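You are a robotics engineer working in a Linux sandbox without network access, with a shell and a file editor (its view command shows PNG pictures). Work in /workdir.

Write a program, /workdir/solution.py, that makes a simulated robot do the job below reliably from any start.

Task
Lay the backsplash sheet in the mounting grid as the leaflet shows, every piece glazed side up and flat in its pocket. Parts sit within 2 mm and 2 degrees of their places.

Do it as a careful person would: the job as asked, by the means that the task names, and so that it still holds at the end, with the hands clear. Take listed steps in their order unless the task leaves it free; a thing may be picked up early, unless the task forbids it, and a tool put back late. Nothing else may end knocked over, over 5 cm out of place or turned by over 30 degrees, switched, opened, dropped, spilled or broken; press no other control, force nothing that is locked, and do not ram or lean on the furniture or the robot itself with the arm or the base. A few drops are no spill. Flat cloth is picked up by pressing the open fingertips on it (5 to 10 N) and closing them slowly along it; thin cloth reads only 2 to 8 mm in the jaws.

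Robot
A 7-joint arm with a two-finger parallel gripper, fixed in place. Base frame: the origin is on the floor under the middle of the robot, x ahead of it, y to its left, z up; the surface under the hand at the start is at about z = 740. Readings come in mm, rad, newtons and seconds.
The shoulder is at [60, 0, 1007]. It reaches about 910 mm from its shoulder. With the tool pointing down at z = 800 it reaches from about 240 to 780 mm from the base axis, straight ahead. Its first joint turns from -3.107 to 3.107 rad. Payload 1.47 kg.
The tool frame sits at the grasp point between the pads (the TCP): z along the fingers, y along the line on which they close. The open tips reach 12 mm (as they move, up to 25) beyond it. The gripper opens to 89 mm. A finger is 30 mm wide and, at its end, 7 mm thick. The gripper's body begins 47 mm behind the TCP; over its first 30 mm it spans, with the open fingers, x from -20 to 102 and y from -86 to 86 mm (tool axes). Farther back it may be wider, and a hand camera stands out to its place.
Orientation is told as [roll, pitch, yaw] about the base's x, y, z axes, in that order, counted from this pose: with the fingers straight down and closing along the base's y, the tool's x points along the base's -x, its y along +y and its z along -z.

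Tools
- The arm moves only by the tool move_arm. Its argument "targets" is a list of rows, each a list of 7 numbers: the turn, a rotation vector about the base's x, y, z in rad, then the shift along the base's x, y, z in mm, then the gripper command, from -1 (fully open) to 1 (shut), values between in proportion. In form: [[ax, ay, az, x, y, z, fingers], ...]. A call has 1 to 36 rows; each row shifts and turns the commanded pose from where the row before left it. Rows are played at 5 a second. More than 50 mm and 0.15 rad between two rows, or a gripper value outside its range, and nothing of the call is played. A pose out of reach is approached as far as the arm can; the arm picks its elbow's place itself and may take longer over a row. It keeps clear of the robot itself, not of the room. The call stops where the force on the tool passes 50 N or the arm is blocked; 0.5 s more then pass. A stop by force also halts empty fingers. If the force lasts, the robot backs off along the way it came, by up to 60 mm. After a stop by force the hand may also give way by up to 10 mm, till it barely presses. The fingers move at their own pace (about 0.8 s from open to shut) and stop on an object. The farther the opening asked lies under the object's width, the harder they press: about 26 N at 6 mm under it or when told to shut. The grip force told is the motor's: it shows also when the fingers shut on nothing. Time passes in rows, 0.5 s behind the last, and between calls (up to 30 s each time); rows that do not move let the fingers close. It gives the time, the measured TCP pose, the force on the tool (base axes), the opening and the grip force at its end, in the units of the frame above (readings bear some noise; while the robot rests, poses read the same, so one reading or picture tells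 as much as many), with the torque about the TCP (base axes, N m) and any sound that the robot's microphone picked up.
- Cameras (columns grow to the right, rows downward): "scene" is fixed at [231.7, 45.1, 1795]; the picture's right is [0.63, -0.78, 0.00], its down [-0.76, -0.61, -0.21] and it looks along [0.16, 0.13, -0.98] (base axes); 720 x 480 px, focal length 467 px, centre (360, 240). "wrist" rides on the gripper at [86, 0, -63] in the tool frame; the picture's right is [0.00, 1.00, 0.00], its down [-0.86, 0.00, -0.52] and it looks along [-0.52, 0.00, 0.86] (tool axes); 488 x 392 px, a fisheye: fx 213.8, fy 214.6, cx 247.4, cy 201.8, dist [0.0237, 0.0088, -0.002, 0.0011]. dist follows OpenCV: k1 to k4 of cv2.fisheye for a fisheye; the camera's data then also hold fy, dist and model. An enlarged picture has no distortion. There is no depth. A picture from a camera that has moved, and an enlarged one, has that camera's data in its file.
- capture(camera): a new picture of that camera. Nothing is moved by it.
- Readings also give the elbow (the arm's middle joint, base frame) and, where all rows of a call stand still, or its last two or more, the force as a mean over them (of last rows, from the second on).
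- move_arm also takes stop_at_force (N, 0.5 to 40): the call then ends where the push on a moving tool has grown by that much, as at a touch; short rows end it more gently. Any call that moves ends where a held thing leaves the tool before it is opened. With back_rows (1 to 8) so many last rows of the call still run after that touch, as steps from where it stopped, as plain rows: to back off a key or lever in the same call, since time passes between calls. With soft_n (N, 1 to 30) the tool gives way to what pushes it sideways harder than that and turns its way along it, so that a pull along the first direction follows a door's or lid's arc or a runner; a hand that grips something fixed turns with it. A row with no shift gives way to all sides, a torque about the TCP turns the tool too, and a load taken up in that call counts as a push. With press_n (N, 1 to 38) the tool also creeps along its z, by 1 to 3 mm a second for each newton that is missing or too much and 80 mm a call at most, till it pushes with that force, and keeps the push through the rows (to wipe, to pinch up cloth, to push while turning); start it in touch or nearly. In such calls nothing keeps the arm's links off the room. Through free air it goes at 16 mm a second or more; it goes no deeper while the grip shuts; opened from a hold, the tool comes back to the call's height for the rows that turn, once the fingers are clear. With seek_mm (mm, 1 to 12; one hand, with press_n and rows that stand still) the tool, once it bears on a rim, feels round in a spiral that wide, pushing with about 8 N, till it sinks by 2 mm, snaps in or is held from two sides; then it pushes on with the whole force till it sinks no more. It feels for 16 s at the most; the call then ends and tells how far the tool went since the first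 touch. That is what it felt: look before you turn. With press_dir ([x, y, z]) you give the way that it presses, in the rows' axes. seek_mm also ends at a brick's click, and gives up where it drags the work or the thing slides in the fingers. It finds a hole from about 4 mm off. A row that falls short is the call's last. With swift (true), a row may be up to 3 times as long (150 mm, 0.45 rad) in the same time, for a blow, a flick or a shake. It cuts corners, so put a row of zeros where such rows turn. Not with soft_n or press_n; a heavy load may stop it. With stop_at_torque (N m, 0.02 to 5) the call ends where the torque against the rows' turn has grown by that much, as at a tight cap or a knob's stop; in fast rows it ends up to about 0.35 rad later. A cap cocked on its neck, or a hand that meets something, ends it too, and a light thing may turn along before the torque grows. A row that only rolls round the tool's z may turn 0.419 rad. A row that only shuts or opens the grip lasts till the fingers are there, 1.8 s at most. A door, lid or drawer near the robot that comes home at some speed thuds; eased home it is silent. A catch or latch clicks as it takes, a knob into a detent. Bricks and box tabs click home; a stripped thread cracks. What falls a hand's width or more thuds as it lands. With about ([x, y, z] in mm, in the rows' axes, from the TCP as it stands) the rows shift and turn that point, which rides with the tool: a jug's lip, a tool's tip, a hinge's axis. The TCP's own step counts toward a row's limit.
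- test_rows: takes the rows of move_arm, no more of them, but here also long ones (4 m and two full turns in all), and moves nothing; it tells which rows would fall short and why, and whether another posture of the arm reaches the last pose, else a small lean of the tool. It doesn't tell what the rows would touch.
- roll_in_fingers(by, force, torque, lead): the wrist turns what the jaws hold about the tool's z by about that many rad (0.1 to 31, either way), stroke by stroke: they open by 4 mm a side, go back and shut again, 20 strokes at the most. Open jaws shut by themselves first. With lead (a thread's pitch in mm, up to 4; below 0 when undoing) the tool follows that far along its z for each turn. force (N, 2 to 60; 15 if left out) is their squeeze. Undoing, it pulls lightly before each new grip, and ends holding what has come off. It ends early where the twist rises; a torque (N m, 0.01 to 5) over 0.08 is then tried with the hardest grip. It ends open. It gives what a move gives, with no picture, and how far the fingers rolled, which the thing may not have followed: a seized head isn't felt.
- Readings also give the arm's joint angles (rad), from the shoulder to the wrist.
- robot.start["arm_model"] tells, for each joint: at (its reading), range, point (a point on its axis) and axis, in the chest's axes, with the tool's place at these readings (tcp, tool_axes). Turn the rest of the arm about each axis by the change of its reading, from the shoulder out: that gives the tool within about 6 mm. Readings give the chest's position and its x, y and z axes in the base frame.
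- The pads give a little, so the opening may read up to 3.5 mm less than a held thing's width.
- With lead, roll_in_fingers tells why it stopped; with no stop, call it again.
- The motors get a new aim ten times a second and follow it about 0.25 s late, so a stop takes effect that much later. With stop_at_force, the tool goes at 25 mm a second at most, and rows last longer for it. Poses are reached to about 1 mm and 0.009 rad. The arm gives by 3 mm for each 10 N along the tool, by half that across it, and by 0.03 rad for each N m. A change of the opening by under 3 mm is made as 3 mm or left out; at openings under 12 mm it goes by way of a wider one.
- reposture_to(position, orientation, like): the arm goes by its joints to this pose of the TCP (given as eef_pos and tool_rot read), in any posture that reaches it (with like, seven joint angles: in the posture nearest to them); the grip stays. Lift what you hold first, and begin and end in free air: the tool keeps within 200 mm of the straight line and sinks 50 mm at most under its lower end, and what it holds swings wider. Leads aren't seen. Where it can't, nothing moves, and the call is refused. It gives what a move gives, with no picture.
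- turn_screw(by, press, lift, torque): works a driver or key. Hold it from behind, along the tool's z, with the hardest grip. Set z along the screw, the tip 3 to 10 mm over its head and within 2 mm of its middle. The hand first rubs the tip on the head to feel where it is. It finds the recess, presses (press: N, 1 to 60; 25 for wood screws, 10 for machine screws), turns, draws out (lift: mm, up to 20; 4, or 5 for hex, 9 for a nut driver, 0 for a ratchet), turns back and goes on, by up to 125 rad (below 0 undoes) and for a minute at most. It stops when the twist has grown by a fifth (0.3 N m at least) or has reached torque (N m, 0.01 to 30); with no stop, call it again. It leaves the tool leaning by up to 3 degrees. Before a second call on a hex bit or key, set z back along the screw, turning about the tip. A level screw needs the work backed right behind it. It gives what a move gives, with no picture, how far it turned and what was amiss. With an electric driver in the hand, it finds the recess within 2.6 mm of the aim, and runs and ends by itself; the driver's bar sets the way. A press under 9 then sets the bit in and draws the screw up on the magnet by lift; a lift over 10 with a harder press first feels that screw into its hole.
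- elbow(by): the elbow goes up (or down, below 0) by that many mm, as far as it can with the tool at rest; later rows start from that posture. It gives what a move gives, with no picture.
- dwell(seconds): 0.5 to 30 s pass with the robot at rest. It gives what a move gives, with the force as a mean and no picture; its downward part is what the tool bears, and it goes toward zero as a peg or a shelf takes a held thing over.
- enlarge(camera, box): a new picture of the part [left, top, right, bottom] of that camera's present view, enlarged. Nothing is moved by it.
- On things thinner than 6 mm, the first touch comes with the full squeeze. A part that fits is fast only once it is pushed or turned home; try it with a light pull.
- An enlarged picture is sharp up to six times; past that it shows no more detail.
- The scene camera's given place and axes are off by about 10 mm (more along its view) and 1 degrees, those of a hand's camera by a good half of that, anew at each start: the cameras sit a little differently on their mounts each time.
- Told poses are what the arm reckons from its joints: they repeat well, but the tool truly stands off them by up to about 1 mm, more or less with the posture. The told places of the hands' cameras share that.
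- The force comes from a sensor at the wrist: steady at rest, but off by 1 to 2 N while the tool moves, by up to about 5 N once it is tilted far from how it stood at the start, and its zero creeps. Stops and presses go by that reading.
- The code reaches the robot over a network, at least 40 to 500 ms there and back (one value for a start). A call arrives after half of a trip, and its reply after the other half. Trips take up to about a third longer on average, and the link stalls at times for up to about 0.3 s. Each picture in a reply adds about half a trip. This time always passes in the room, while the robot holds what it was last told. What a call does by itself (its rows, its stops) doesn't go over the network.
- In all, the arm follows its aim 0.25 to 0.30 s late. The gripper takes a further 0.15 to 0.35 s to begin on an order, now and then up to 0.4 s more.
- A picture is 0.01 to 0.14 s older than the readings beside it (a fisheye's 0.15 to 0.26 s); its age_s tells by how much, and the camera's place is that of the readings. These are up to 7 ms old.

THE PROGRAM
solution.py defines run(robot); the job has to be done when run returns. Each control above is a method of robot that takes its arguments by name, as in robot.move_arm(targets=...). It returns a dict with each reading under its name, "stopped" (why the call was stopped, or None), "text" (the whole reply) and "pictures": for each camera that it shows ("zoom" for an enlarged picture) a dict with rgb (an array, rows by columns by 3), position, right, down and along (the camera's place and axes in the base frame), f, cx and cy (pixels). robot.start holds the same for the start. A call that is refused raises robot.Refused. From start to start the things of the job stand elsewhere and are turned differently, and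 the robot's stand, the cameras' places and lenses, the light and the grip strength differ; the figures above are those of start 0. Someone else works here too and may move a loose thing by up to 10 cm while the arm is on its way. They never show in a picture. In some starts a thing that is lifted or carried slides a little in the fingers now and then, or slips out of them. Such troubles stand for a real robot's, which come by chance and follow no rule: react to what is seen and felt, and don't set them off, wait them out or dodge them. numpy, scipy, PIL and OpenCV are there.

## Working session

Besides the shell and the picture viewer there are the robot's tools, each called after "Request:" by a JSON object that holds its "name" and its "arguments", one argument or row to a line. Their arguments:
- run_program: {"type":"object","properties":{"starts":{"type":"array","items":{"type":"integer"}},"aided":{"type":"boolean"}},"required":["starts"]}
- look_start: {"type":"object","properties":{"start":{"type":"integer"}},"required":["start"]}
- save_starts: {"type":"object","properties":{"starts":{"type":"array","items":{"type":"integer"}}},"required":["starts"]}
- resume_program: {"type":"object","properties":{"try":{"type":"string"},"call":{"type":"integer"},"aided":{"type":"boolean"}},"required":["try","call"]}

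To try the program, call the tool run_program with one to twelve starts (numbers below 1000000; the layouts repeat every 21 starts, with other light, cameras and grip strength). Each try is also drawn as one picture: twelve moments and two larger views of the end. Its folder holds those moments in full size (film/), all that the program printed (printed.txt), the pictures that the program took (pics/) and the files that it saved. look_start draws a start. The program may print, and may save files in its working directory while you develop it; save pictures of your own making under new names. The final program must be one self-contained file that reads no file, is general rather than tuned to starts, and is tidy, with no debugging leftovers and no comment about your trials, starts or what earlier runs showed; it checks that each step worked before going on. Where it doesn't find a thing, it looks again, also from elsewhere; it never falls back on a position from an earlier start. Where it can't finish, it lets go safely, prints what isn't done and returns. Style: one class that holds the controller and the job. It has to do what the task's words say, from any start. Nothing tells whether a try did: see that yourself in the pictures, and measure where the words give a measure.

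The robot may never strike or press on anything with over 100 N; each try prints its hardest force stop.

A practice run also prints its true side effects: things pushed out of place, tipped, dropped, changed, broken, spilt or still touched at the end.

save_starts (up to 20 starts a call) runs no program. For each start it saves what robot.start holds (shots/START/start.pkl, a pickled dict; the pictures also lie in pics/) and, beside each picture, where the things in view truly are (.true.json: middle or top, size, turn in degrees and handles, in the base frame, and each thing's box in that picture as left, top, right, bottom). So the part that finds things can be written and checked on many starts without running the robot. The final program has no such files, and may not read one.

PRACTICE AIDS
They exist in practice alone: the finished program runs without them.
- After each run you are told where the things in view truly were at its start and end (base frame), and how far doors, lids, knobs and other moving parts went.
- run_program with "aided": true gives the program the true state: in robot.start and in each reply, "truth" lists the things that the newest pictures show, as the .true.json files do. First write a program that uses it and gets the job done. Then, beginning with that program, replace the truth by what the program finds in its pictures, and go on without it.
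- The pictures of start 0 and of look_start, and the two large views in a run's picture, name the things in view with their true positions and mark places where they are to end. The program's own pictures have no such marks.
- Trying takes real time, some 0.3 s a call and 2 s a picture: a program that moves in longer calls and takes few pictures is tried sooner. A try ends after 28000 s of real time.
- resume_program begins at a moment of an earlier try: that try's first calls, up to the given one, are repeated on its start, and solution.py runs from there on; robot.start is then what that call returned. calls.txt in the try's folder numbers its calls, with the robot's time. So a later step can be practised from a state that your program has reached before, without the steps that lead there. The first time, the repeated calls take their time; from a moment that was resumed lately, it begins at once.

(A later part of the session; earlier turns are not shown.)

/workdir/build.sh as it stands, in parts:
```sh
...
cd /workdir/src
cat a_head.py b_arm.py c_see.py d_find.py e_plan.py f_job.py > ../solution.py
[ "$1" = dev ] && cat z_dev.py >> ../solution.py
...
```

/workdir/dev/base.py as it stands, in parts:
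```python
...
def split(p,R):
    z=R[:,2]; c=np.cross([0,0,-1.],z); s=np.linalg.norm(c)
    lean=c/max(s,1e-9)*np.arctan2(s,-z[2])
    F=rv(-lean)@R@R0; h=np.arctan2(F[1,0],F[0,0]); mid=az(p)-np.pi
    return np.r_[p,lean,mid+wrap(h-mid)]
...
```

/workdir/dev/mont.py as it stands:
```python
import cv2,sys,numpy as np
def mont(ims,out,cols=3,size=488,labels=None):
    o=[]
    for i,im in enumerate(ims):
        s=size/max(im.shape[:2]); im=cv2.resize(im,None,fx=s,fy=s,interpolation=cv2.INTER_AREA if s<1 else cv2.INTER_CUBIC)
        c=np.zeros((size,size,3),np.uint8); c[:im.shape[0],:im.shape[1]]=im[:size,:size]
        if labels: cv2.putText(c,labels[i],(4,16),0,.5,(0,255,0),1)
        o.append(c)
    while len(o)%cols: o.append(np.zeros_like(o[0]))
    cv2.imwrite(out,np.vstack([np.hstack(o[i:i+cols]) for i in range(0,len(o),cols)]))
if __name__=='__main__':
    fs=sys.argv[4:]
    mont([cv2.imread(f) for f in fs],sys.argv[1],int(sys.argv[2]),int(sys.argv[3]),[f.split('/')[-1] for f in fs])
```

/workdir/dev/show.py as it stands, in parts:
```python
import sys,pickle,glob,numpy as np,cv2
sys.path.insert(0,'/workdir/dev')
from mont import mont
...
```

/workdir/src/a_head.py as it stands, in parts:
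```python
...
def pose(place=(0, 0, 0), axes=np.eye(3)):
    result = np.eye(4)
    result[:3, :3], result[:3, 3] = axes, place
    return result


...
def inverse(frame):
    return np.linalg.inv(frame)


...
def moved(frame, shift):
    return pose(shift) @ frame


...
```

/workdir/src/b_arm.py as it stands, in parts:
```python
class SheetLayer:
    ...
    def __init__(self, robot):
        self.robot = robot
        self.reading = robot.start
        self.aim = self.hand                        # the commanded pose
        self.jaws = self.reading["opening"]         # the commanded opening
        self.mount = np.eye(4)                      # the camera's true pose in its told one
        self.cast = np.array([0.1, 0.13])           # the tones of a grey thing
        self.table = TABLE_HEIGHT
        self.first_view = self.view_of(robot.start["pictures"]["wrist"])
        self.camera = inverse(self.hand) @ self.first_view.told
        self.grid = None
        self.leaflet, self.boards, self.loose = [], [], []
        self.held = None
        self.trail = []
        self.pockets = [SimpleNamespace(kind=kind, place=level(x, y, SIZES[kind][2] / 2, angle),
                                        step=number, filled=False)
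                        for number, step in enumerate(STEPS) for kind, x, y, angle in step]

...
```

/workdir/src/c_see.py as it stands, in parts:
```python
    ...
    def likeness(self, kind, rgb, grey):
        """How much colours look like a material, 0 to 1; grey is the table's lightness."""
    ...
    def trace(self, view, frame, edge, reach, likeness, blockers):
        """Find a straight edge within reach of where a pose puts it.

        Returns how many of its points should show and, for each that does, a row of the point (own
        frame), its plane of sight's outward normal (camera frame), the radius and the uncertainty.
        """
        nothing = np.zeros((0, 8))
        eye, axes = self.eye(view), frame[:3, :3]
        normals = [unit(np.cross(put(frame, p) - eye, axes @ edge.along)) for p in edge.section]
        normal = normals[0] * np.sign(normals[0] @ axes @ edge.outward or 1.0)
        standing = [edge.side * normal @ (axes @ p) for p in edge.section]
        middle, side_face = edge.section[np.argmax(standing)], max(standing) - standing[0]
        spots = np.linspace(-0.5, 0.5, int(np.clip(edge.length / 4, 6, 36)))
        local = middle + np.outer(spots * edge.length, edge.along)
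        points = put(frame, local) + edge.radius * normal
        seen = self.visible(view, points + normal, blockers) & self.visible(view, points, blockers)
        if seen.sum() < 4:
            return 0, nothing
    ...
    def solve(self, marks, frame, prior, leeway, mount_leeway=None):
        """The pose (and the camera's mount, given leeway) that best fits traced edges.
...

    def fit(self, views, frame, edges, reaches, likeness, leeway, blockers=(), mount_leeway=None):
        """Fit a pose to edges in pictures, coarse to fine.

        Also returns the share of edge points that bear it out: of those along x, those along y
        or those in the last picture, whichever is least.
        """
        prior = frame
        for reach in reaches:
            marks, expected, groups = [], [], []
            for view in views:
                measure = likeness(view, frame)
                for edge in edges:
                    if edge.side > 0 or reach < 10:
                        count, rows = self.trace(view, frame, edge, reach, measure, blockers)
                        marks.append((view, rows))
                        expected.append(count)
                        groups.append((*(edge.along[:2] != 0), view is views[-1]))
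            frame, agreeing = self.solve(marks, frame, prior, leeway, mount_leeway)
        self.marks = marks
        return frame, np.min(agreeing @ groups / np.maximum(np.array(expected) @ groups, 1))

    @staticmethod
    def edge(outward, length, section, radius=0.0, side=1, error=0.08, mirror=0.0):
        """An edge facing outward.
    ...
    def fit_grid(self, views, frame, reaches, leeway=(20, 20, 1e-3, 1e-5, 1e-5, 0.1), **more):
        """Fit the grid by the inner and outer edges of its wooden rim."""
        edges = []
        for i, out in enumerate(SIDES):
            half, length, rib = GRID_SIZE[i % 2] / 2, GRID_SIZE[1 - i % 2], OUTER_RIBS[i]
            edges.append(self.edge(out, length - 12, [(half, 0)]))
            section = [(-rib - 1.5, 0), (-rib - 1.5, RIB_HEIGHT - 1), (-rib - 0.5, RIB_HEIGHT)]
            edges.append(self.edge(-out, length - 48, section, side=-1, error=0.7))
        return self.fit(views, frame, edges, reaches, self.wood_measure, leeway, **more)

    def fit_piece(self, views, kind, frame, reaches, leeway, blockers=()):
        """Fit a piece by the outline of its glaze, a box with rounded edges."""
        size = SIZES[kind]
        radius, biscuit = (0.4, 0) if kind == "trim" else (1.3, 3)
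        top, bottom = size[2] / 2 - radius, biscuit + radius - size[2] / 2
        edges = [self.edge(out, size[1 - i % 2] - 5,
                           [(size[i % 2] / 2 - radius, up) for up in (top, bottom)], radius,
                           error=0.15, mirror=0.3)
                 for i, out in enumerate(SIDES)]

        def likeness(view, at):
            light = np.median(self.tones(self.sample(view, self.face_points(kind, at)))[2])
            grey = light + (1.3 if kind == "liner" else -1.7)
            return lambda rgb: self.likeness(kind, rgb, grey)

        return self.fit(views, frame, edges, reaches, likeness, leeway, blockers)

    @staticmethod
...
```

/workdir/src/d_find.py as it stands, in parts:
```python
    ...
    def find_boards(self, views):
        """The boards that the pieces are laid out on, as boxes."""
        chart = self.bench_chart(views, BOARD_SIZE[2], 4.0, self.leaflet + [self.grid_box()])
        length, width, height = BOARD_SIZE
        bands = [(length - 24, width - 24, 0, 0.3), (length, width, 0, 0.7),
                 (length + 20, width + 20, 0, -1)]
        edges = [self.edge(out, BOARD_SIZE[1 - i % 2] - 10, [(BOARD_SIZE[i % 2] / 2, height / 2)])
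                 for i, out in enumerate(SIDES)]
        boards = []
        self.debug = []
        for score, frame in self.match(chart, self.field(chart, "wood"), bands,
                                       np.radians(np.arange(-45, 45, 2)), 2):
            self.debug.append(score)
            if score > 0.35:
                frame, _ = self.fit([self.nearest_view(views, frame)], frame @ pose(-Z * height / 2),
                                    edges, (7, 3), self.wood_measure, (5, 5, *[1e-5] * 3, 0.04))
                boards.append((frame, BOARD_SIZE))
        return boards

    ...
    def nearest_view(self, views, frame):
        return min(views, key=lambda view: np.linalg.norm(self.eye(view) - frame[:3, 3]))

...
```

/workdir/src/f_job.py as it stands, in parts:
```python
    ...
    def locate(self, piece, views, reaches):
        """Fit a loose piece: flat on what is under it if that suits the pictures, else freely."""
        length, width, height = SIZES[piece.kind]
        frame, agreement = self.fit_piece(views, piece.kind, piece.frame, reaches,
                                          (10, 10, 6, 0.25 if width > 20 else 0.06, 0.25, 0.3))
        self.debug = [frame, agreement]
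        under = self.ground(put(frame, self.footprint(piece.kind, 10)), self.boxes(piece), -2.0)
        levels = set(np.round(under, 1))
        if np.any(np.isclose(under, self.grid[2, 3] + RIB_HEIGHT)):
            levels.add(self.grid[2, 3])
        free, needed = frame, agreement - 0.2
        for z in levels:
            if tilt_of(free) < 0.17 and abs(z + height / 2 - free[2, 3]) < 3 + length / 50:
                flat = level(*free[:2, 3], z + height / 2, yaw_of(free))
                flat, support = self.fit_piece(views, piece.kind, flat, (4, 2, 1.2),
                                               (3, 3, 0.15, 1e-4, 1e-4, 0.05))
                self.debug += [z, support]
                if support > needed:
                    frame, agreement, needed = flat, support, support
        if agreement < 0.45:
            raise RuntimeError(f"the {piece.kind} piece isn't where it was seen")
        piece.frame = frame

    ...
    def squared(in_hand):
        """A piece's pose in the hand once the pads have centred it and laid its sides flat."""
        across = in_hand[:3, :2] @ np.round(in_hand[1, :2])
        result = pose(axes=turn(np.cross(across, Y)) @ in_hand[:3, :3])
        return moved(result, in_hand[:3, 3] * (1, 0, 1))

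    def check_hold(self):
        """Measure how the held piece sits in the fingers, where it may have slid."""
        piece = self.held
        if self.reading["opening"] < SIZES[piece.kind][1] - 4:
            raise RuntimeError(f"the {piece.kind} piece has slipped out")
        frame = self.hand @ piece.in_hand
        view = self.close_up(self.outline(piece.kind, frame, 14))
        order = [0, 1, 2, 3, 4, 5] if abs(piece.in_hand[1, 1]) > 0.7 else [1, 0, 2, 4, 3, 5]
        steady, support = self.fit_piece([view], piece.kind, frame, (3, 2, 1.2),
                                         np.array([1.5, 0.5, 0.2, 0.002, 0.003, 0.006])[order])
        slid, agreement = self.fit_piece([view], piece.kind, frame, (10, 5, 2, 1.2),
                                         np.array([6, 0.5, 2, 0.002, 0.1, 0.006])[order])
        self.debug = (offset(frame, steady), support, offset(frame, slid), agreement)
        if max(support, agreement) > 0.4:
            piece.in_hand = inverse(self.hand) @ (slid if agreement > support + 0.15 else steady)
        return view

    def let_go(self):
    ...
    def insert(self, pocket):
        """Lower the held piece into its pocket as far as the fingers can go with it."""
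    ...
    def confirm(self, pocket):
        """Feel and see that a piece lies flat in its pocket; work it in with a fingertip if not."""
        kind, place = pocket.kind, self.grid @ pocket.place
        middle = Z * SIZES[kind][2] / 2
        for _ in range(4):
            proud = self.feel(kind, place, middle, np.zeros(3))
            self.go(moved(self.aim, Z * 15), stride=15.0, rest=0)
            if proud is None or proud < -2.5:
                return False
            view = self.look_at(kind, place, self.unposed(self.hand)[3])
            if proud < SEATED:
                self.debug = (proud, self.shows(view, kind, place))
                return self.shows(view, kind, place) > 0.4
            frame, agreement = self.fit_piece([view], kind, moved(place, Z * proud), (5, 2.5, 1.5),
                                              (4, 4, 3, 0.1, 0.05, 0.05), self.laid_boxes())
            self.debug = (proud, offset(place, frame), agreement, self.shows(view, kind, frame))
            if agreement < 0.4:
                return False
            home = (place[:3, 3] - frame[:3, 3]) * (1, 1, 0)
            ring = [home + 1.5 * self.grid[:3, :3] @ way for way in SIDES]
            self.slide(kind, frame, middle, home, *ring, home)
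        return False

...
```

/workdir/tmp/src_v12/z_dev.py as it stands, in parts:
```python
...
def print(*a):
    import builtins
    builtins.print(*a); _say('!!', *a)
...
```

View /workdir/tmp/m.png

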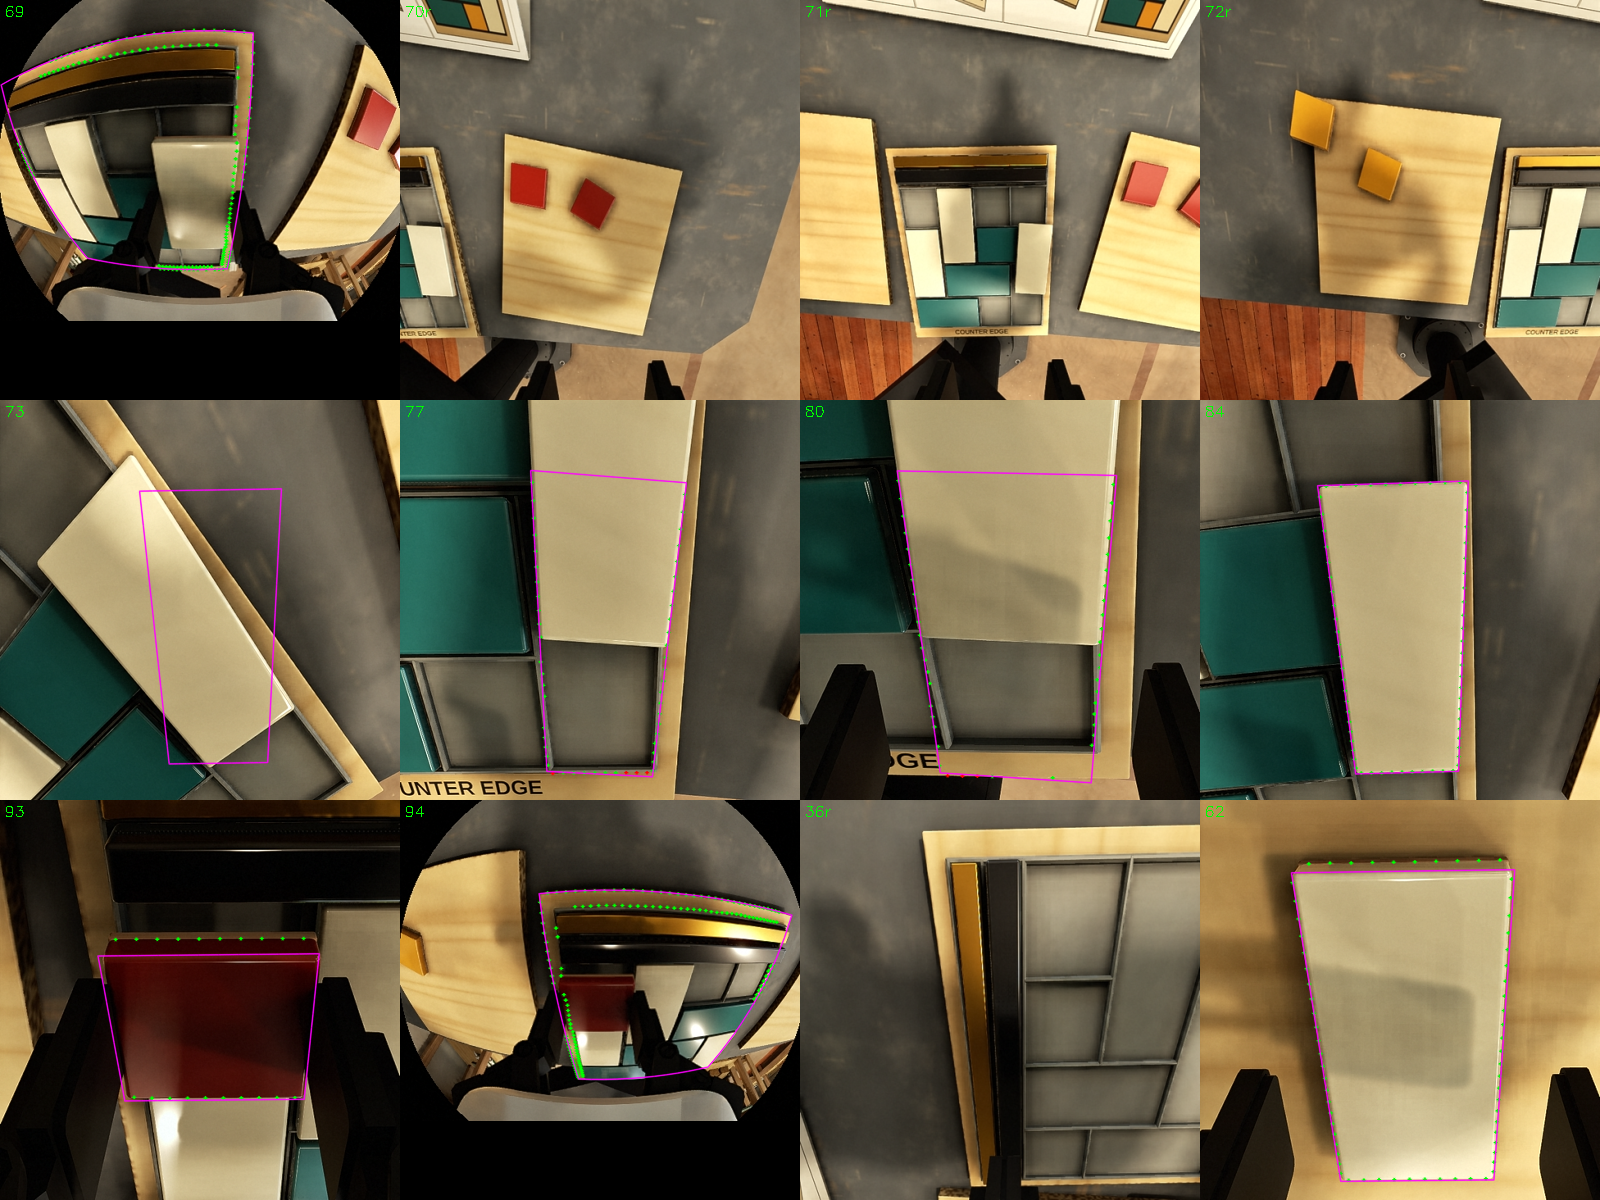

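```bash
cd /workdir; cat > dev/ed.py <<'EOF'
def sub(path, old, new, count=1):
    path='/workdir/src/'+path
    s=open(path).read()
    assert s.count(old)>=1, (path, old)
    open(path,'w').write(s.replace(old,new,count))
def between(path, a, b, new):
    path='/workdir/src/'+path
    s=open(path).read(); i=s.index(a); j=s.index(b,i+1) if b else len(s)
    open(path,'w').write(s[:i]+new+s[j:])
EOF
cat > dev/log.sh <<'EOF'
#!/bin/bash
# log.sh RUNDIR-prefix : only the unusual lines of a dev log
for d in /workdir/runs/$1*; do echo "== $(basename $d)"; python3 - $d/dev.txt <<'PY'
import sys,re
for l in open(sys.argv[1]):
    l=l.rstrip(); w=l.split()
    if not w: continue
    k=w[0]; show=k in('!!','stop:','slide','set_down','roll_over') or 'RAISED' in l or not l.startswith(' ')
    if k=='locate': show|=' tilt0.0 |' not in l
    if k=='pick': show|='pitch 0.00' not in l
    if k=='insert': show|='True' in l
    if k=='confirm': show|=w[1]!='None' and w[1][0] in '-0123456789' and abs(float(w[1]))>0.6
    if show: print(l[:190])
PY
done
EOF
chmod +x dev/log.sh
python3 - <<'EOF'
import sys; sys.path.insert(0,'/workdir/dev')
from ed import *
between('c_see.py','    def fit(self','    @staticmethod\n    def edge','''    def fit(self, views, frame, edges, reaches, likeness, leeway, blockers=(), mount_leeway=None):
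        """Fit a pose to edges in pictures, coarse to fine.

        Also returns how many points bear it out and how many should, by picture and edge.
        """
        prior = frame
        for reach in reaches:
            marks, expected = [], []
            for view in views:
                measure = likeness(view, frame)
                for edge in edges:
                    count, rows = self.trace(view, frame, edge, reach, measure, blockers)
                    marks.append((view, rows))
                    expected.append(count)
            frame, agreeing = self.solve(marks, frame, prior, leeway, mount_leeway)
        self.marks = marks
        return frame, agreeing.reshape(len(views), -1), np.reshape(expected, (len(views), -1))

''')
sub('c_see.py','''        nothing = np.zeros((0, 8))
''','''        nothing = np.zeros((0, 8))
        if edge.side < 0 and reach >= 10:
            return 0, nothing
''')
sub('c_see.py','''        """Fit the grid by the inner and outer edges of its wooden rim."""''','''        """Fit the grid by the inner and outer edges of its wooden rim.

        Also returns the least share of agreeing points: along x, along y, in the last picture.
        """''')
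sub('c_see.py','''        return self.fit(views, frame, edges, reaches, self.wood_measure, leeway, **more)
''','''        frame, agreeing, expected = self.fit(views, frame, edges, reaches, self.wood_measure,
                                             leeway, **more)
        lengthwise = np.array([edge.along[0] != 0 for edge in edges])
        return frame, min(agreeing[part].sum() / max(expected[part].sum(), 1)
                          for part in (np.s_[:, lengthwise], np.s_[:, ~lengthwise], -1))
''')
sub('c_see.py','''        """Fit a piece by the outline of its glaze, a box with rounded edges."""''','''        """Fit a piece by the outline of its glaze, a box with rounded edges.

        Also returns the mean share of agreeing points on an edge, in all pictures or in the last.
        """''')
sub('c_see.py','''        return self.fit(views, frame, edges, reaches, likeness, leeway, blockers)
''','''        frame, agreeing, expected = self.fit(views, frame, edges, reaches, likeness, leeway,
                                             blockers)
        shares, shown = agreeing / np.maximum(expected, 1), expected > 0
        return frame, min(shares[part].sum() / max(shown[part].sum(), 1) for part in (..., -1))
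''')
sub('d_find.py','''                frame, _ = self.fit([self.nearest_view(views, frame)], frame @ pose(-Z * height / 2),
                                    edges, (7, 3), self.wood_measure, (5, 5, *[1e-5] * 3, 0.04))
''','''                frame = self.fit([self.nearest_view(views, frame)], frame @ pose(-Z * height / 2),
                                 edges, (7, 3), self.wood_measure, (5, 5, *[1e-5] * 3, 0.04))[0]
''')
sub('f_job.py','free, needed = frame, agreement - 0.2','free, needed = frame, agreement - 0.15')
sub('f_job.py','''        if agreement < 0.45:
            raise RuntimeError(f"the {piece.kind} piece isn't where''','''        if agreement < 0.62:
            raise RuntimeError(f"the {piece.kind} piece isn't where''')
sub('f_job.py','if max(support, agreement) > 0.4:','if max(support, agreement) > 0.55:')
sub('f_job.py','''            if agreement < 0.4:
                return False
            home''','''            if agreement < 0.55:
                return False
            home''')
sub('f_job.py','''    @staticmethod
    def squared(in_hand):''','''    def squared(self, in_hand):''')
sub('f_job.py','return moved(result, in_hand[:3, 3] * (1, 0, 1))','return moved(result, (in_hand[0, 3], np.median(self.centres), in_hand[2, 3]))')
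sub('f_job.py','''            piece.in_hand = inverse(self.hand) @ (slid if agreement > support + 0.15 else steady)
        return view
''','''            piece.in_hand = inverse(self.hand) @ (slid if agreement > support + 0.1 else steady)
            self.centres.append(piece.in_hand[1, 3])
''')
sub('b_arm.py','''        self.held = None
''','''        self.held = None
        self.centres = [0.0]                        # where between the jaws held pieces were seen
''')
EOF
./build.sh dev
```

```text
1396 ../solution.py
```

Request:
{"name": "run_program", "arguments": {
  "starts": [1,3,7,9]
}}

```text
start 1: the program ran to its end; ended at 633 s after 337 calls; force stops 0; side effects: none; picture: runs/014_start1/film.png
truly, at the start (base frame, mm): tile mounting grid middle [424.0, 409.0, 748.0], turned -42.0 degrees; herringbone tile middle [222.0, 529.0, 757.0], turned 48.0 degrees; herringbone tile middle [163.0, 583.0, 757.0], turned 48.0 degrees; herringbone tile middle [46.0, 634.0, 757.0], turned -46.0 degrees; herringbone tile middle [344.0, 679.0, 757.0], turned 61.0 degrees; herringbone tile middle [509.0, 232.0, 757.0], turned 42.0 degrees; herringbone tile middle [563.0, 172.0, 757.0], turned 42.0 degrees; accent tile middle [283.0, 749.0, 753.0], turned -20.0 degrees; accent tile middle [637.0, 350.0, 757.0], turned -101.0 degrees; accent tile middle [662.0, 267.0, 757.0], turned -133.0 degrees; accent tile middle [201.0, 707.0, 757.0], turned 17.0 degrees; pencil liner middle [642.0, 159.0, 760.0], turned 42.0 degrees; brass edge trim middle [641.0, 98.0, 758.0], turned -134.0 degrees; trim board middle [603.0, 202.0, 746.0], turned -48.0 degrees
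truly, at the end (base frame, mm): tile mounting grid middle [424.0, 409.0, 748.0], turned -42.0 degrees; herringbone tile middle [397.0, 380.0, 757.0], turned -42.0 degrees; herringbone tile middle [430.0, 455.0, 757.0], turned 48.0 degrees; herringbone tile middle [324.0, 375.0, 757.0], turned -42.0 degrees; herringbone tile middle [344.0, 680.0, 757.0], turned 61.0 degrees; herringbone tile middle [470.0, 384.0, 757.0], turned -42.0 degrees; herringbone tile middle [357.0, 451.0, 757.0], turned 49.0 degrees; accent tile middle [283.0, 749.0, 753.0], turned -20.0 degrees; accent tile middle [637.0, 350.0, 757.0], turned -101.0 degrees; accent tile middle [662.0, 267.0, 757.0], turned -133.0 degrees; accent tile middle [201.0, 707.0, 757.0], turned 17.0 degrees; pencil liner middle [490.0, 484.0, 760.0], turned 138.0 degrees; brass edge trim middle [502.0, 497.0, 758.0], turned 139.0 degrees; trim board middle [603.0, 202.0, 746.0], turned -48.0 degrees
Looking again: stopped in row 4: the held thing left the tool; the commanded pose is now the measured one
Looking again: the cream piece wasn't felt
Looking again: the cream piece isn't where it was seen
Looking again: the cream piece wasn't felt
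Looking again: the cream piece wasn't felt
Looking again: the cream piece wasn't felt
Looking again: the cream piece wasn't felt
Looking again: the cream piece isn't where it was seen
Looking again: the cream piece wasn't felt
Stopped: a cream piece couldn't be laid
Not laid: cream, red, red, amber, amber

start 3: the program ran to its end; ended at 528 s after 380 calls; force stops 0; side effects: none; picture: runs/014_start3/film.png
truly, at the start (base frame, mm): tile mounting grid middle [491.0, 18.0, 748.0], turned -85.0 degrees; herringbone tile middle [439.0, 209.0, 757.0], turned -1.0 degrees; herringbone tile middle [412.0, 288.0, 757.0], turned 158.0 degrees; herringbone tile middle [390.0, 419.0, 756.0], turned -71.0 degrees; herringbone tile middle [571.0, 207.0, 757.0], turned -1.0 degrees; herringbone tile middle [442.0, -173.0, 757.0], turned 0.0 degrees; herringbone tile middle [597.0, -157.0, 757.0], turned 173.0 degrees; accent tile middle [574.0, 287.0, 757.0], turned -1.0 degrees; accent tile middle [630.0, -265.0, 753.0], turned -93.0 degrees; accent tile middle [560.0, -253.0, 757.0], turned 0.0 degrees; accent tile middle [535.0, 356.0, 757.0], turned -79.0 degrees; pencil liner middle [492.0, -316.0, 760.0], turned 0.0 degrees; brass edge trim middle [509.0, -394.0, 753.0], turned -8.0 degrees; backsplash leaflet middle [771.0, 47.0, 873.0], turned -91.0 degrees; tile board middle [506.0, 288.0, 746.0], turned -91.0 degrees; trim board middle [492.0, -258.0, 746.0], turned -90.0 degrees
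truly, at the end (base frame, mm): tile mounting grid middle [491.0, 18.0, 748.0], turned -85.0 degrees; herringbone tile middle [451.0, 15.0, 757.0], turned -85.0 degrees; herringbone tile middle [471.0, 95.0, 757.0], turned -175.0 degrees; herringbone tile middle [395.0, 63.0, 757.0], turned -85.0 degrees; herringbone tile middle [527.0, 48.0, 757.0], turned 5.0 degrees; herringbone tile middle [508.0, -33.0, 757.0], turned -85.0 degrees; herringbone tile middle [432.0, -65.0, 757.0], turned -175.0 degrees; accent tile middle [561.0, -54.0, 757.0], turned 5.0 degrees; accent tile middle [557.0, -3.0, 757.0], turned -86.0 degrees; accent tile middle [549.0, 101.0, 757.0], turned 5.0 degrees; accent tile middle [402.0, -15.0, 757.0], turned -86.0 degrees; pencil liner middle [591.0, 27.0, 760.0], turned -86.0 degrees; brass edge trim middle [609.0, 28.0, 758.0], turned -85.0 degrees; trim board middle [492.0, -258.0, 746.0], turned -90.0 degrees; tile board middle [506.0, 288.0, 746.0], turned -91.0 degrees
Looking again: the teal piece isn't where it was seen
Looking again: the cream piece isn't where it was seen
The sheet is laid.

start 7: the program ran to its end; ended at 667 s after 366 calls; force stops 0; side effects: none; picture: runs/014_start7/film.png
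truly, at the start (base frame, mm): tile mounting grid middle [348.0, 436.0, 748.0], turned -45.0 degrees; herringbone tile middle [138.0, 516.0, 757.0], turned 46.0 degrees; herringbone tile middle [65.0, 560.0, 757.0], turned 54.0 degrees; herringbone tile middle [2.0, 658.0, 757.0], turned -35.0 degrees; herringbone tile middle [229.0, 611.0, 757.0], turned 46.0 degrees; herringbone tile middle [445.0, 239.0, 757.0], turned 49.0 degrees; herringbone tile middle [506.0, 187.0, 757.0], turned 49.0 degrees; accent tile middle [141.0, 627.0, 757.0], turned 97.0 degrees; accent tile middle [521.0, 328.0, 757.0], turned 49.0 degrees; accent tile middle [582.0, 276.0, 757.0], turned 49.0 degrees; accent tile middle [144.0, 797.0, 753.0], turned -30.0 degrees; pencil liner middle [586.0, 184.0, 760.0], turned 49.0 degrees; brass edge trim middle [612.0, 356.0, 746.0], turned -45.0 degrees; trim board middle [542.0, 221.0, 746.0], turned -41.0 degrees
truly, at the end (base frame, mm): tile mounting grid middle [348.0, 436.0, 748.0], turned -45.0 degrees; herringbone tile middle [319.0, 408.0, 757.0], turned 135.0 degrees; herringbone tile middle [356.0, 481.0, 757.0], turned 45.0 degrees; herringbone tile middle [246.0, 407.0, 757.0], turned -45.0 degrees; herringbone tile middle [356.0, 334.0, 757.0], turned 45.0 degrees; herringbone tile middle [393.0, 408.0, 757.0], turned 135.0 degrees; herringbone tile middle [283.0, 481.0, 757.0], turned 45.0 degrees; accent tile middle [448.0, 426.0, 757.0], turned 45.0 degrees; accent tile middle [338.0, 536.0, 757.0], turned 45.0 degrees; accent tile middle [411.0, 463.0, 757.0], turned 45.0 degrees; accent tile middle [301.0, 352.0, 757.0], turned -44.0 degrees; pencil liner middle [419.0, 506.0, 760.0], turned 135.0 degrees; brass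 edge trim middle [431.0, 519.0, 758.0], turned 135.0 degrees; trim board middle [542.0, 221.0, 746.0], turned -41.0 degrees; tile board middle [126.0, 619.0, 746.0], turned -44.0 degrees
Looking again: the red piece isn't where it was seen
The sheet is laid.

start 9: the program ran to its end; ended at 936 s after 561 calls; force stops 0; side effects: none; picture: runs/014_start9/film.png
truly, at the start (base frame, mm): tile mounting grid middle [348.0, 435.0, 748.0], turned -45.0 degrees; herringbone tile middle [-1.0, 655.0, 757.0], turned -161.0 degrees; herringbone tile middle [66.0, 581.0, 757.0], turned 43.0 degrees; herringbone tile middle [147.0, 809.0, 752.0], turned -14.0 degrees; herringbone tile middle [223.0, 708.0, 754.0], turned -66.0 degrees; herringbone tile middle [411.0, 245.0, 757.0], turned 46.0 degrees; herringbone tile middle [468.0, 190.0, 757.0], turned 46.0 degrees; accent tile middle [137.0, 652.0, 757.0], turned -70.0 degrees; accent tile middle [493.0, 330.0, 757.0], turned 46.0 degrees; accent tile middle [567.0, 293.0, 757.0], turned 177.0 degrees; accent tile middle [199.0, 599.0, 757.0], turned 57.0 degrees; pencil liner middle [548.0, 182.0, 760.0], turned 46.0 degrees; brass edge trim middle [581.0, 150.0, 758.0], turned 46.0 degrees; trim board middle [507.0, 222.0, 746.0], turned -44.0 degrees
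truly, at the end (base frame, mm): tile mounting grid middle [348.0, 435.0, 748.0], turned -45.0 degrees; herringbone tile middle [320.0, 406.0, 757.0], turned -45.0 degrees; herringbone tile middle [356.0, 480.0, 757.0], turned 45.0 degrees; herringbone tile middle [246.0, 406.0, 757.0], turned -45.0 degrees; herringbone tile middle [357.0, 333.0, 757.0], turned -135.0 degrees; herringbone tile middle [393.0, 407.0, 757.0], turned 135.0 degrees; herringbone tile middle [282.0, 479.0, 757.0], turned 45.0 degrees; accent tile middle [302.0, 351.0, 757.0], turned -135.0 degrees; accent tile middle [338.0, 535.0, 757.0], turned 45.0 degrees; accent tile middle [411.0, 463.0, 757.0], turned -135.0 degrees; accent tile middle [449.0, 426.0, 757.0], turned 45.0 degrees; pencil liner middle [418.0, 506.0, 760.0], turned 136.0 degrees; brass edge trim middle [431.0, 519.0, 758.0], turned 136.0 degrees; trim board middle [507.0, 222.0, 746.0], turned -44.0 degrees; tile board middle [115.0, 625.0, 746.0], turned -47.0 degrees; backsplash leaflet middle [523.0, 634.0, 873.0], turned -46.0 degrees
Looking again: the teal piece isn't where it was seen
Looking again: the teal piece didn't go into its pocket
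Looking again: something is in the way of taking the teal piece
Looking again: something is in the way of taking the teal piece
Looking again: something is in the way of taking the teal piece
Looking again: stopped in row 15: the held thing left the tool; the commanded pose is now the measured one
Looking again: the amber piece isn't where it was seen
Looking again: the amber piece isn't where it was seen
Looking again: the amber piece isn't where it was seen
The sheet is laid.
```

```bash
cd /workdir; dev/log.sh 014
```

```text
== 014_start1
   locate liner [641.61 158.42 759.87] yaw42.0 tilt1.4 | free [641.61 158.42 759.87] yaw42.0 tilt1.4 0.92 752.30 0.74 #23
   stop: stopped in row 4: the held thing left the tool; the commanded pose is  [507.2 242.4 794.2] [ 0.6 -0.3  0. ]
   insert RAISED stopped in row 4: the held thing left the tool; the commanded pose is now the measured one None #29
!! Looking again: stopped in row 4: the held thing left the tool; the commanded pose is now the measured one
   insert [-0.78 -0.72 -2.34  0.1  -0.32  0.12] True -0.38 #37
   locate cream [344.69 678.41 757.48] yaw61.0 tilt12.9 | free [344.69 678.41 757.48] yaw61.0 tilt12.9 0.99 #63
   locate cream [344.71 678.31 757.62] yaw61.1 tilt12.7 | free [344.71 678.31 757.62] yaw61.1 tilt12.7 0.99 #65
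   slide RAISED the cream piece wasn't felt None #65
!! Looking again: the cream piece wasn't felt
   locate RAISED the cream piece isn't where it was seen [575.9  -10.03 751.84] yaw58.3 tilt7.4 0.00 #69
!! Looking again: the cream piece isn't where it was seen
   locate cream [344.54 678.47 757.36] yaw61.1 tilt12.8 | free [344.54 678.47 757.36] yaw61.1 tilt12.8 0.99 #73
   locate cream [344.59 678.37 757.48] yaw61.1 tilt12.7 | free [344.59 678.37 757.48] yaw61.1 tilt12.7 0.99 #75
   slide RAISED the cream piece wasn't felt None #75
!! Looking again: the cream piece wasn't felt
   locate cream [344.53 678.51 757.27] yaw61.1 tilt13.0 | free [344.53 678.51 757.27] yaw61.1 tilt13.0 1.00 #79
   locate cream [344.61 678.72 757.6 ] yaw61.2 tilt12.6 | free [344.61 678.72 757.6 ] yaw61.2 tilt12.6 1.00 #81
   slide RAISED the cream piece wasn't felt None #81
!! Looking again: the cream piece wasn't felt
   locate cream [344.67 678.81 757.36] yaw61.2 tilt12.8 | free [344.67 678.81 757.36] yaw61.2 tilt12.8 1.00 #85
   locate cream [344.61 678.84 757.55] yaw61.2 tilt12.7 | free [344.61 678.84 757.55] yaw61.2 tilt12.7 1.00 #87
   slide RAISED the cream piece wasn't felt None #87
!! Looking again: the cream piece wasn't felt
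   locate cream [344.65 678.98 757.49] yaw61.2 tilt12.8 | free [344.65 678.98 757.49] yaw61.2 tilt12.8 1.00 #91
   locate cream [344.7  678.95 757.54] yaw61.2 tilt12.6 | free [344.7  678.95 757.54] yaw61.2 tilt12.6 0.99 #93
   slide RAISED the cream piece wasn't felt None #93
!! Looking again: the cream piece wasn't felt
   locate RAISED the cream piece isn't where it was seen [719.58 -92.93 745.44] yaw-0.1 tilt2.2 0.25 740.30 0.24 #97
!! Looking again: the cream piece isn't where it was seen
   locate cream [344.59 678.88 757.05] yaw61.2 tilt12.9 | free [344.59 678.88 757.05] yaw61.2 tilt12.9 1.00 #101
   locate cream [344.64 678.99 757.33] yaw61.3 tilt12.5 | free [344.64 678.99 757.33] yaw61.3 tilt12.5 1.00 #103
   slide RAISED the cream piece wasn't felt None #103
!! Looking again: the cream piece wasn't felt
   fill RAISED a cream piece couldn't be laid 0.97 0.88 #106
!! Stopped: a cream piece couldn't be laid
!! Not laid: cream, red, red, amber, amber
== 014_start3
   locate trim [ 513.06 -396.63  748.92] yaw-9.4 tilt18.5 | free [ 513.06 -396.63  748.92] yaw-9.4 tilt18.5 1.00 #11
   locate trim [ 509.6  -396.35  752.75] yaw-9.2 tilt13.7 | free [ 509.6  -396.35  752.75] yaw-9.2 tilt13.7 0.90 #13
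   locate trim [ 509.1  -396.32  752.82] yaw-9.2 tilt11.9 | free [ 509.1  -396.32  752.82] yaw-9.2 tilt11.9 0.89 #14
   insert [-0.27  0.95 -2.45  0.    0.05 -0.05] True -0.50 #17
   locate liner [ 496.54 -317.13  752.49] yaw-0.6 tilt7.0 | free [ 496.54 -317.13  752.49] yaw-0.6 tilt7.0 1.00 #19
   locate teal [ 443.09 -174.4   756.95] yaw-0.6 tilt0.1 | free [ 443.09 -174.4   756.95] yaw-0.6 tilt0.1 1.00 752.10 0.82 #28
   locate teal [392.76 418.2  755.47] yaw-72.2 tilt10.6 | free [392.76 418.2  755.47] yaw-72.2 tilt10.6 0.98 #39
   locate teal [392.46 418.65 755.75] yaw-72.2 tilt11.6 | free [392.46 418.65 755.75] yaw-72.2 tilt11.6 0.99 #41
   locate RAISED the teal piece isn't where it was seen [392.48 418.59 755.81] yaw-72.2 tilt11.5 0.00 #42
   pick RAISED the teal piece isn't where it was seen [392.48 418.59 755.81] yaw-72.2 tilt11.5 0.00 #42
!! Looking again: the teal piece isn't where it was seen
   locate teal [435.18 462.62 751.82] yaw-79.0 tilt6.9 | free [435.18 462.62 751.82] yaw-79.0 tilt6.9 1.00 #46
   locate teal [435.13 462.55 752.03] yaw-78.9 tilt6.8 | free [435.13 462.55 752.03] yaw-78.9 tilt6.8 0.93 #48
   locate teal [435.   462.52 751.69] yaw-79.0 tilt6.3 | free [435.   462.52 751.69] yaw-79.0 tilt6.3 0.98 #49
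   locate cream [249.55 266.53 745.5 ] yaw-91.0 tilt2.9 | free [249.55 266.53 745.5 ] yaw-91.0 tilt2.9 0.65 740.10 0.48 #57
   locate RAISED the cream piece isn't where it was seen [253.99 264.99 749.38] yaw-87.6 tilt34.2 0.00 #59
!! Looking again: the cream piece isn't where it was seen
   locate red [ 631.66 -266.7   753.16] yaw-3.8 tilt21.7 | free [ 631.66 -266.7   753.16] yaw-3.8 tilt21.7 1.00 #87
   locate red [ 632.03 -266.83  753.27] yaw-3.7 tilt21.1 | free [ 632.03 -266.83  753.27] yaw-3.7 tilt21.1 0.96 #89
   locate red [ 632.01 -266.74  752.91] yaw-3.5 tilt19.9 | free [ 632.01 -266.74  752.91] yaw-3.5 tilt19.9 0.96 #90
   pick [-1.6   0.   24.28] pitch 4.01 open 47.90 22.30 [ 0.31  0.2  23.78] #90
   locate amber [576.54 285.08 754.22] yaw-1.0 tilt5.0 | free [576.54 285.08 754.22] yaw-1.0 tilt5.0 1.00 752.10 0.72 #95
   locate amber [538.03 354.91 753.57] yaw-79.3 tilt2.6 | free [538.03 354.91 753.57] yaw-79.3 tilt2.6 1.00 752.10 0.62 #103
!! The sheet is laid.
== 014_start7
   insert [ 0.29 -0.39 -0.03 -0.27  0.09 -0.31] True -0.38 #32
   locate RAISED the red piece isn't where it was seen [521.35 328.93 757.07] yaw-40.3 tilt1.1 0.00 752.00 0.00 #65
   pick RAISED the red piece isn't where it was seen [521.35 328.93 757.07] yaw-40.3 tilt1.1 0.00 752.00 0.00 #65
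!! Looking again: the red piece isn't where it was seen
   locate amber [143.73 798.93 749.57] yaw-30.2 tilt20.0 | free [143.73 798.93 749.57] yaw-30.2 tilt20.0 0.95 #87
   locate amber [143.57 798.05 751.99] yaw-29.7 tilt16.2 | free [143.57 798.05 751.99] yaw-29.7 tilt16.2 0.85 #89
   slide amber [ -0.34 -15.     5.  ] [-32.83 -90.21   0.  ] #89
   locate amber [113.03 712.04 754.08] yaw-29.7 tilt1.3 | free [113.03 712.04 754.08] yaw-29.7 tilt1.3 1.00 752.00 0.75 #90
!! The sheet is laid.
== 014_start9
   locate RAISED the teal piece isn't where it was seen [410.45 245.53 756.49] yaw45.8 tilt0.4 0.00 751.70 0.00 #29
   pick RAISED the teal piece isn't where it was seen [410.45 245.53 756.49] yaw45.8 tilt0.4 0.00 751.70 0.00 #29
!! Looking again: the teal piece isn't where it was seen
   slide teal [16.4   4.88  5.  ] [3.  5.2 0. ] #33
   locate teal [147.07 808.96 751.67] yaw-14.7 tilt19.0 | free [147.07 808.96 751.67] yaw-14.7 tilt19.0 1.00 #46
   locate teal [146.97 808.92 752.24] yaw-14.6 tilt18.8 | free [146.97 808.92 752.24] yaw-14.6 tilt18.8 0.99 #48
   slide teal [ -1.68 -15.     5.  ] [-115.7  -137.89    0.  ] #48
   slide teal [0. 0. 5.] [ 2.    1.13 -0.  ] #54
   slide teal [0. 0. 5.] [ 1.22  0.84 -0.  ] #55
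   slide teal [0. 0. 5.] [ 1.33  0.86 -0.  ] #56
   slide teal [0. 0. 5.] [ 1.49  0.81 -0.  ] #57
!! Looking again: the teal piece didn't go into its pocket
   locate teal [243.92 403.88 759.73] yaw-44.7 tilt6.2 | free [243.92 403.88 759.73] yaw-44.7 tilt6.2 0.97 756.70 0.60 751.74 0.74 #62
   pick RAISED something is in the way of taking the teal piece [243.92 403.88 759.73] yaw-44.7 tilt6.2 0.97 756.70 0.60 751.74 0.74 #62
!! Looking again: something is in the way of taking the teal piece
   locate teal [243.61 403.86 759.55] yaw-44.7 tilt6.4 | free [243.61 403.86 759.55] yaw-44.7 tilt6.4 1.00 756.70 0.76 751.74 0.69 #67
   pick RAISED something is in the way of taking the teal piece [243.61 403.86 759.55] yaw-44.7 tilt6.4 1.00 756.70 0.76 751.74 0.69 #67
!! Looking again: something is in the way of taking the teal piece
   locate teal [243.87 403.67 759.68] yaw-44.7 tilt6.5 | free [243.87 403.67 759.68] yaw-44.7 tilt6.5 0.97 756.70 0.73 751.74 0.81 #72
   pick RAISED something is in the way of taking the teal piece [243.87 403.67 759.68] yaw-44.7 tilt6.5 0.97 756.70 0.73 751.74 0.81 #72
!! Looking again: something is in the way of taking the teal piece
   locate teal [243.76 404.09 759.71] yaw-44.7 tilt5.2 | free [243.76 404.09 759.71] yaw-44.7 tilt5.2 1.00 756.70 0.82 751.74 0.75 #76
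   locate teal [243.77 404.07 759.69] yaw-44.7 tilt5.3 | free [243.77 404.07 759.69] yaw-44.7 tilt5.3 1.00 756.70 0.79 751.74 0.60 #78
   locate teal [243.74 404.05 759.73] yaw-44.6 tilt5.8 | free [243.74 404.05 759.73] yaw-44.6 tilt5.8 0.93 756.70 0.76 751.74 0.41 #79
   stop: stopped in row 15: the held thing left the tool; the commanded pose is [356.8 478.7 806. ] [ 0.2  0.1 -0.3]
   insert RAISED stopped in row 15: the held thing left the tool; the commanded pose is now the measured one None #94
!! Looking again: stopped in row 15: the held thing left the tool; the commanded pose is now the measured one
   locate cream [357.81 477.98 759.48] yaw45.5 tilt6.6 | free [357.81 477.98 759.48] yaw45.5 tilt6.6 1.00 756.70 0.74 751.74 0.72 #98
   locate cream [357.57 478.13 759.47] yaw45.5 tilt5.8 | free [357.57 478.13 759.47] yaw45.5 tilt5.8 1.00 756.70 0.55 751.74 0.67 #100
   locate cream [357.42 478.33 759.56] yaw45.5 tilt6.3 | free [357.42 478.33 759.56] yaw45.5 tilt6.3 1.00 756.70 0.72 751.74 0.58 #101
   locate cream [223.16 708.07 754.2 ] yaw113.8 tilt13.8 | free [223.16 708.07 754.2 ] yaw113.8 tilt13.8 1.00 #106
   locate cream [223.12 708.08 754.25] yaw113.9 tilt14.3 | free [223.12 708.08 754.25] yaw113.9 tilt14.3 1.00 #108
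   slide cream [-3.01 15.    5.  ] [-33.83 -12.31   0.  ] #108
   locate amber [199.15 599.29 752.98] yaw-32.3 tilt1.2 | free [199.15 599.29 752.98] yaw-32.3 tilt1.2 1.00 751.70 0.65 #127
   locate RAISED the amber piece isn't where it was seen [136.08 650.8  756.49] yaw19.5 tilt0.3 0.50 751.70 0.42 #136
   pick RAISED the amber piece isn't where it was seen [136.08 650.8  756.49] yaw19.5 tilt0.3 0.50 751.70 0.42 #136
!! Looking again: the amber piece isn't where it was seen
   locate RAISED the amber piece isn't where it was seen [136.39 650.86 756.37] yaw19.5 tilt0.4 0.57 751.70 0.50 #141
   pick RAISED the amber piece isn't where it was seen [136.39 650.86 756.37] yaw19.5 tilt0.4 0.57 751.70 0.50 #141
!! Looking again: the amber piece isn't where it was seen
   locate RAISED the amber piece isn't where it was seen [136.03 650.89 756.52] yaw19.5 tilt0.5 0.55 751.70 0.55 #146
   pick RAISED the amber piece isn't where it was seen [136.03 650.89 756.52] yaw19.5 tilt0.5 0.55 751.70 0.55 #146
!! Looking again: the amber piece isn't where it was seen
!! The sheet is laid.
```

```bash
cd /workdir; grep -v find_pieces runs/014_start9/dev.txt | awk '/#48$/{p=1} /#62$/{c++} p{print} c==2{exit}' | cut -c1-210; grep -n "cal \|learn" runs/014_start9/dev.txt; python3 dev/show.py 014_start9 4 400 49 50 51 52 53 54 55 57 127 135 136 141
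```

```text
   locate teal [146.97 808.92 752.24] yaw-14.6 tilt18.8 | free [146.97 808.92 752.24] yaw-14.6 tilt18.8 0.99 #48
   feel -1.58 #48
   slide teal [ -1.68 -15.     5.  ] [-115.7  -137.89    0.  ] #48
   locate teal [ 39.06 672.58 756.7 ] yaw-33.3 tilt0.0 | free [ 39.08 672.54 756.71] yaw-33.3 tilt1.0 1.00 751.70 1.00 #49
   locate teal [ 39.07 672.56 756.7 ] yaw-33.3 tilt0.0 | free [ 39.02 672.6  756.62] yaw-33.3 tilt0.8 1.00 751.70 1.00 #50
   settle True [-0.35  2.57 -2.8 ] [-0.53  0.42 -0.81] [-0.39  0.18  0.11 -0.11  0.06 -0.05]
   pick [ 0.    0.   23.92] pitch 0.00 open 47.90 21.20 [ 0.41 -0.39 23.9 ] #50
   track_grid [ 0.02 -0.23  0.   -0.   -0.   -0.05] 0.89 #51
   check_hold [ 0.84 -0.33 -0.15  0.    0.14 -0.17] 1.00 [ 1.54 -0.34 -0.31 -0.    0.6  -0.18] 1.00 in hand [-0.44 -0.72 24.05] #52
   track_grid [ 0.01  0.04  0.   -0.   -0.   -0.  ] 0.81 #53
   settle False  [-0.43 -2.27  1.69 -0.   -0.14  0.21]
   insert [-0.42 -2.42 -4.81 -0.   -0.14  0.21] False 4.38 #53
   feel 2.90 #53
   feel 0.25 #54
   slide teal [0. 0. 5.] [ 2.    1.13 -0.  ] #54
   feel 3.90 #54
   feel -0.33 #55
   slide teal [0. 0. 5.] [ 1.22  0.84 -0.  ] #55
   feel 4.20 #55
   feel -0.34 #56
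   slide teal [0. 0. 5.] [ 1.33  0.86 -0.  ] #56
   feel 4.00 #56
   feel -0.22 #57
   slide teal [0. 0. 5.] [ 1.49  0.81 -0.  ] #57
   confirm None #57
!! Looking again: the teal piece didn't go into its pocket
   track_grid [-0.03  0.68 -0.    0.    0.   -0.05] 1.00 #60
   locate teal [244.11 403.87 761.6 ] yaw-45.0 tilt0.0 | free [243.91 404.   759.69] yaw-44.7 tilt5.1 1.00 756.70 0.86 751.74 0.80 #61
   locate teal [243.92 403.88 759.73] yaw-44.7 tilt6.2 | free [243.92 403.88 759.73] yaw-44.7 tilt6.2 0.97 756.70 0.60 751.74 0.74 #62
   settle False  [-0.33  0.6  -2.58 -0.71 -0.32  0.28]
   pick RAISED something is in the way of taking the teal piece [243.92 403.88 759.73] yaw-44.7 tilt6.2 0.97 756.70 0.60 751.74 0.74 #62
3:   cal [347.19 438.24 752.  ] yaw-45.2 tilt0.0 1.00 [-0.09  0.04 -0.57 -0.13  0.19  0.06]
4:   cal [347.5  434.85 752.  ] yaw-45.3 tilt0.0 1.00 [ 2.26  1.85  0.07 -0.16  0.2   0.13]
5:   cal [347.65 434.47 752.  ] yaw-44.8 tilt0.0 1.00 [ 2.66  2.36  0.27 -0.13  0.35 -0.25]
16:   cal [347.71 434.41 751.74] yaw-44.7 tilt0.0 0.99 [ 2.75  2.31  0.62 -0.11  0.4  -0.39]
17:   learn_bench 739.74 #11
```

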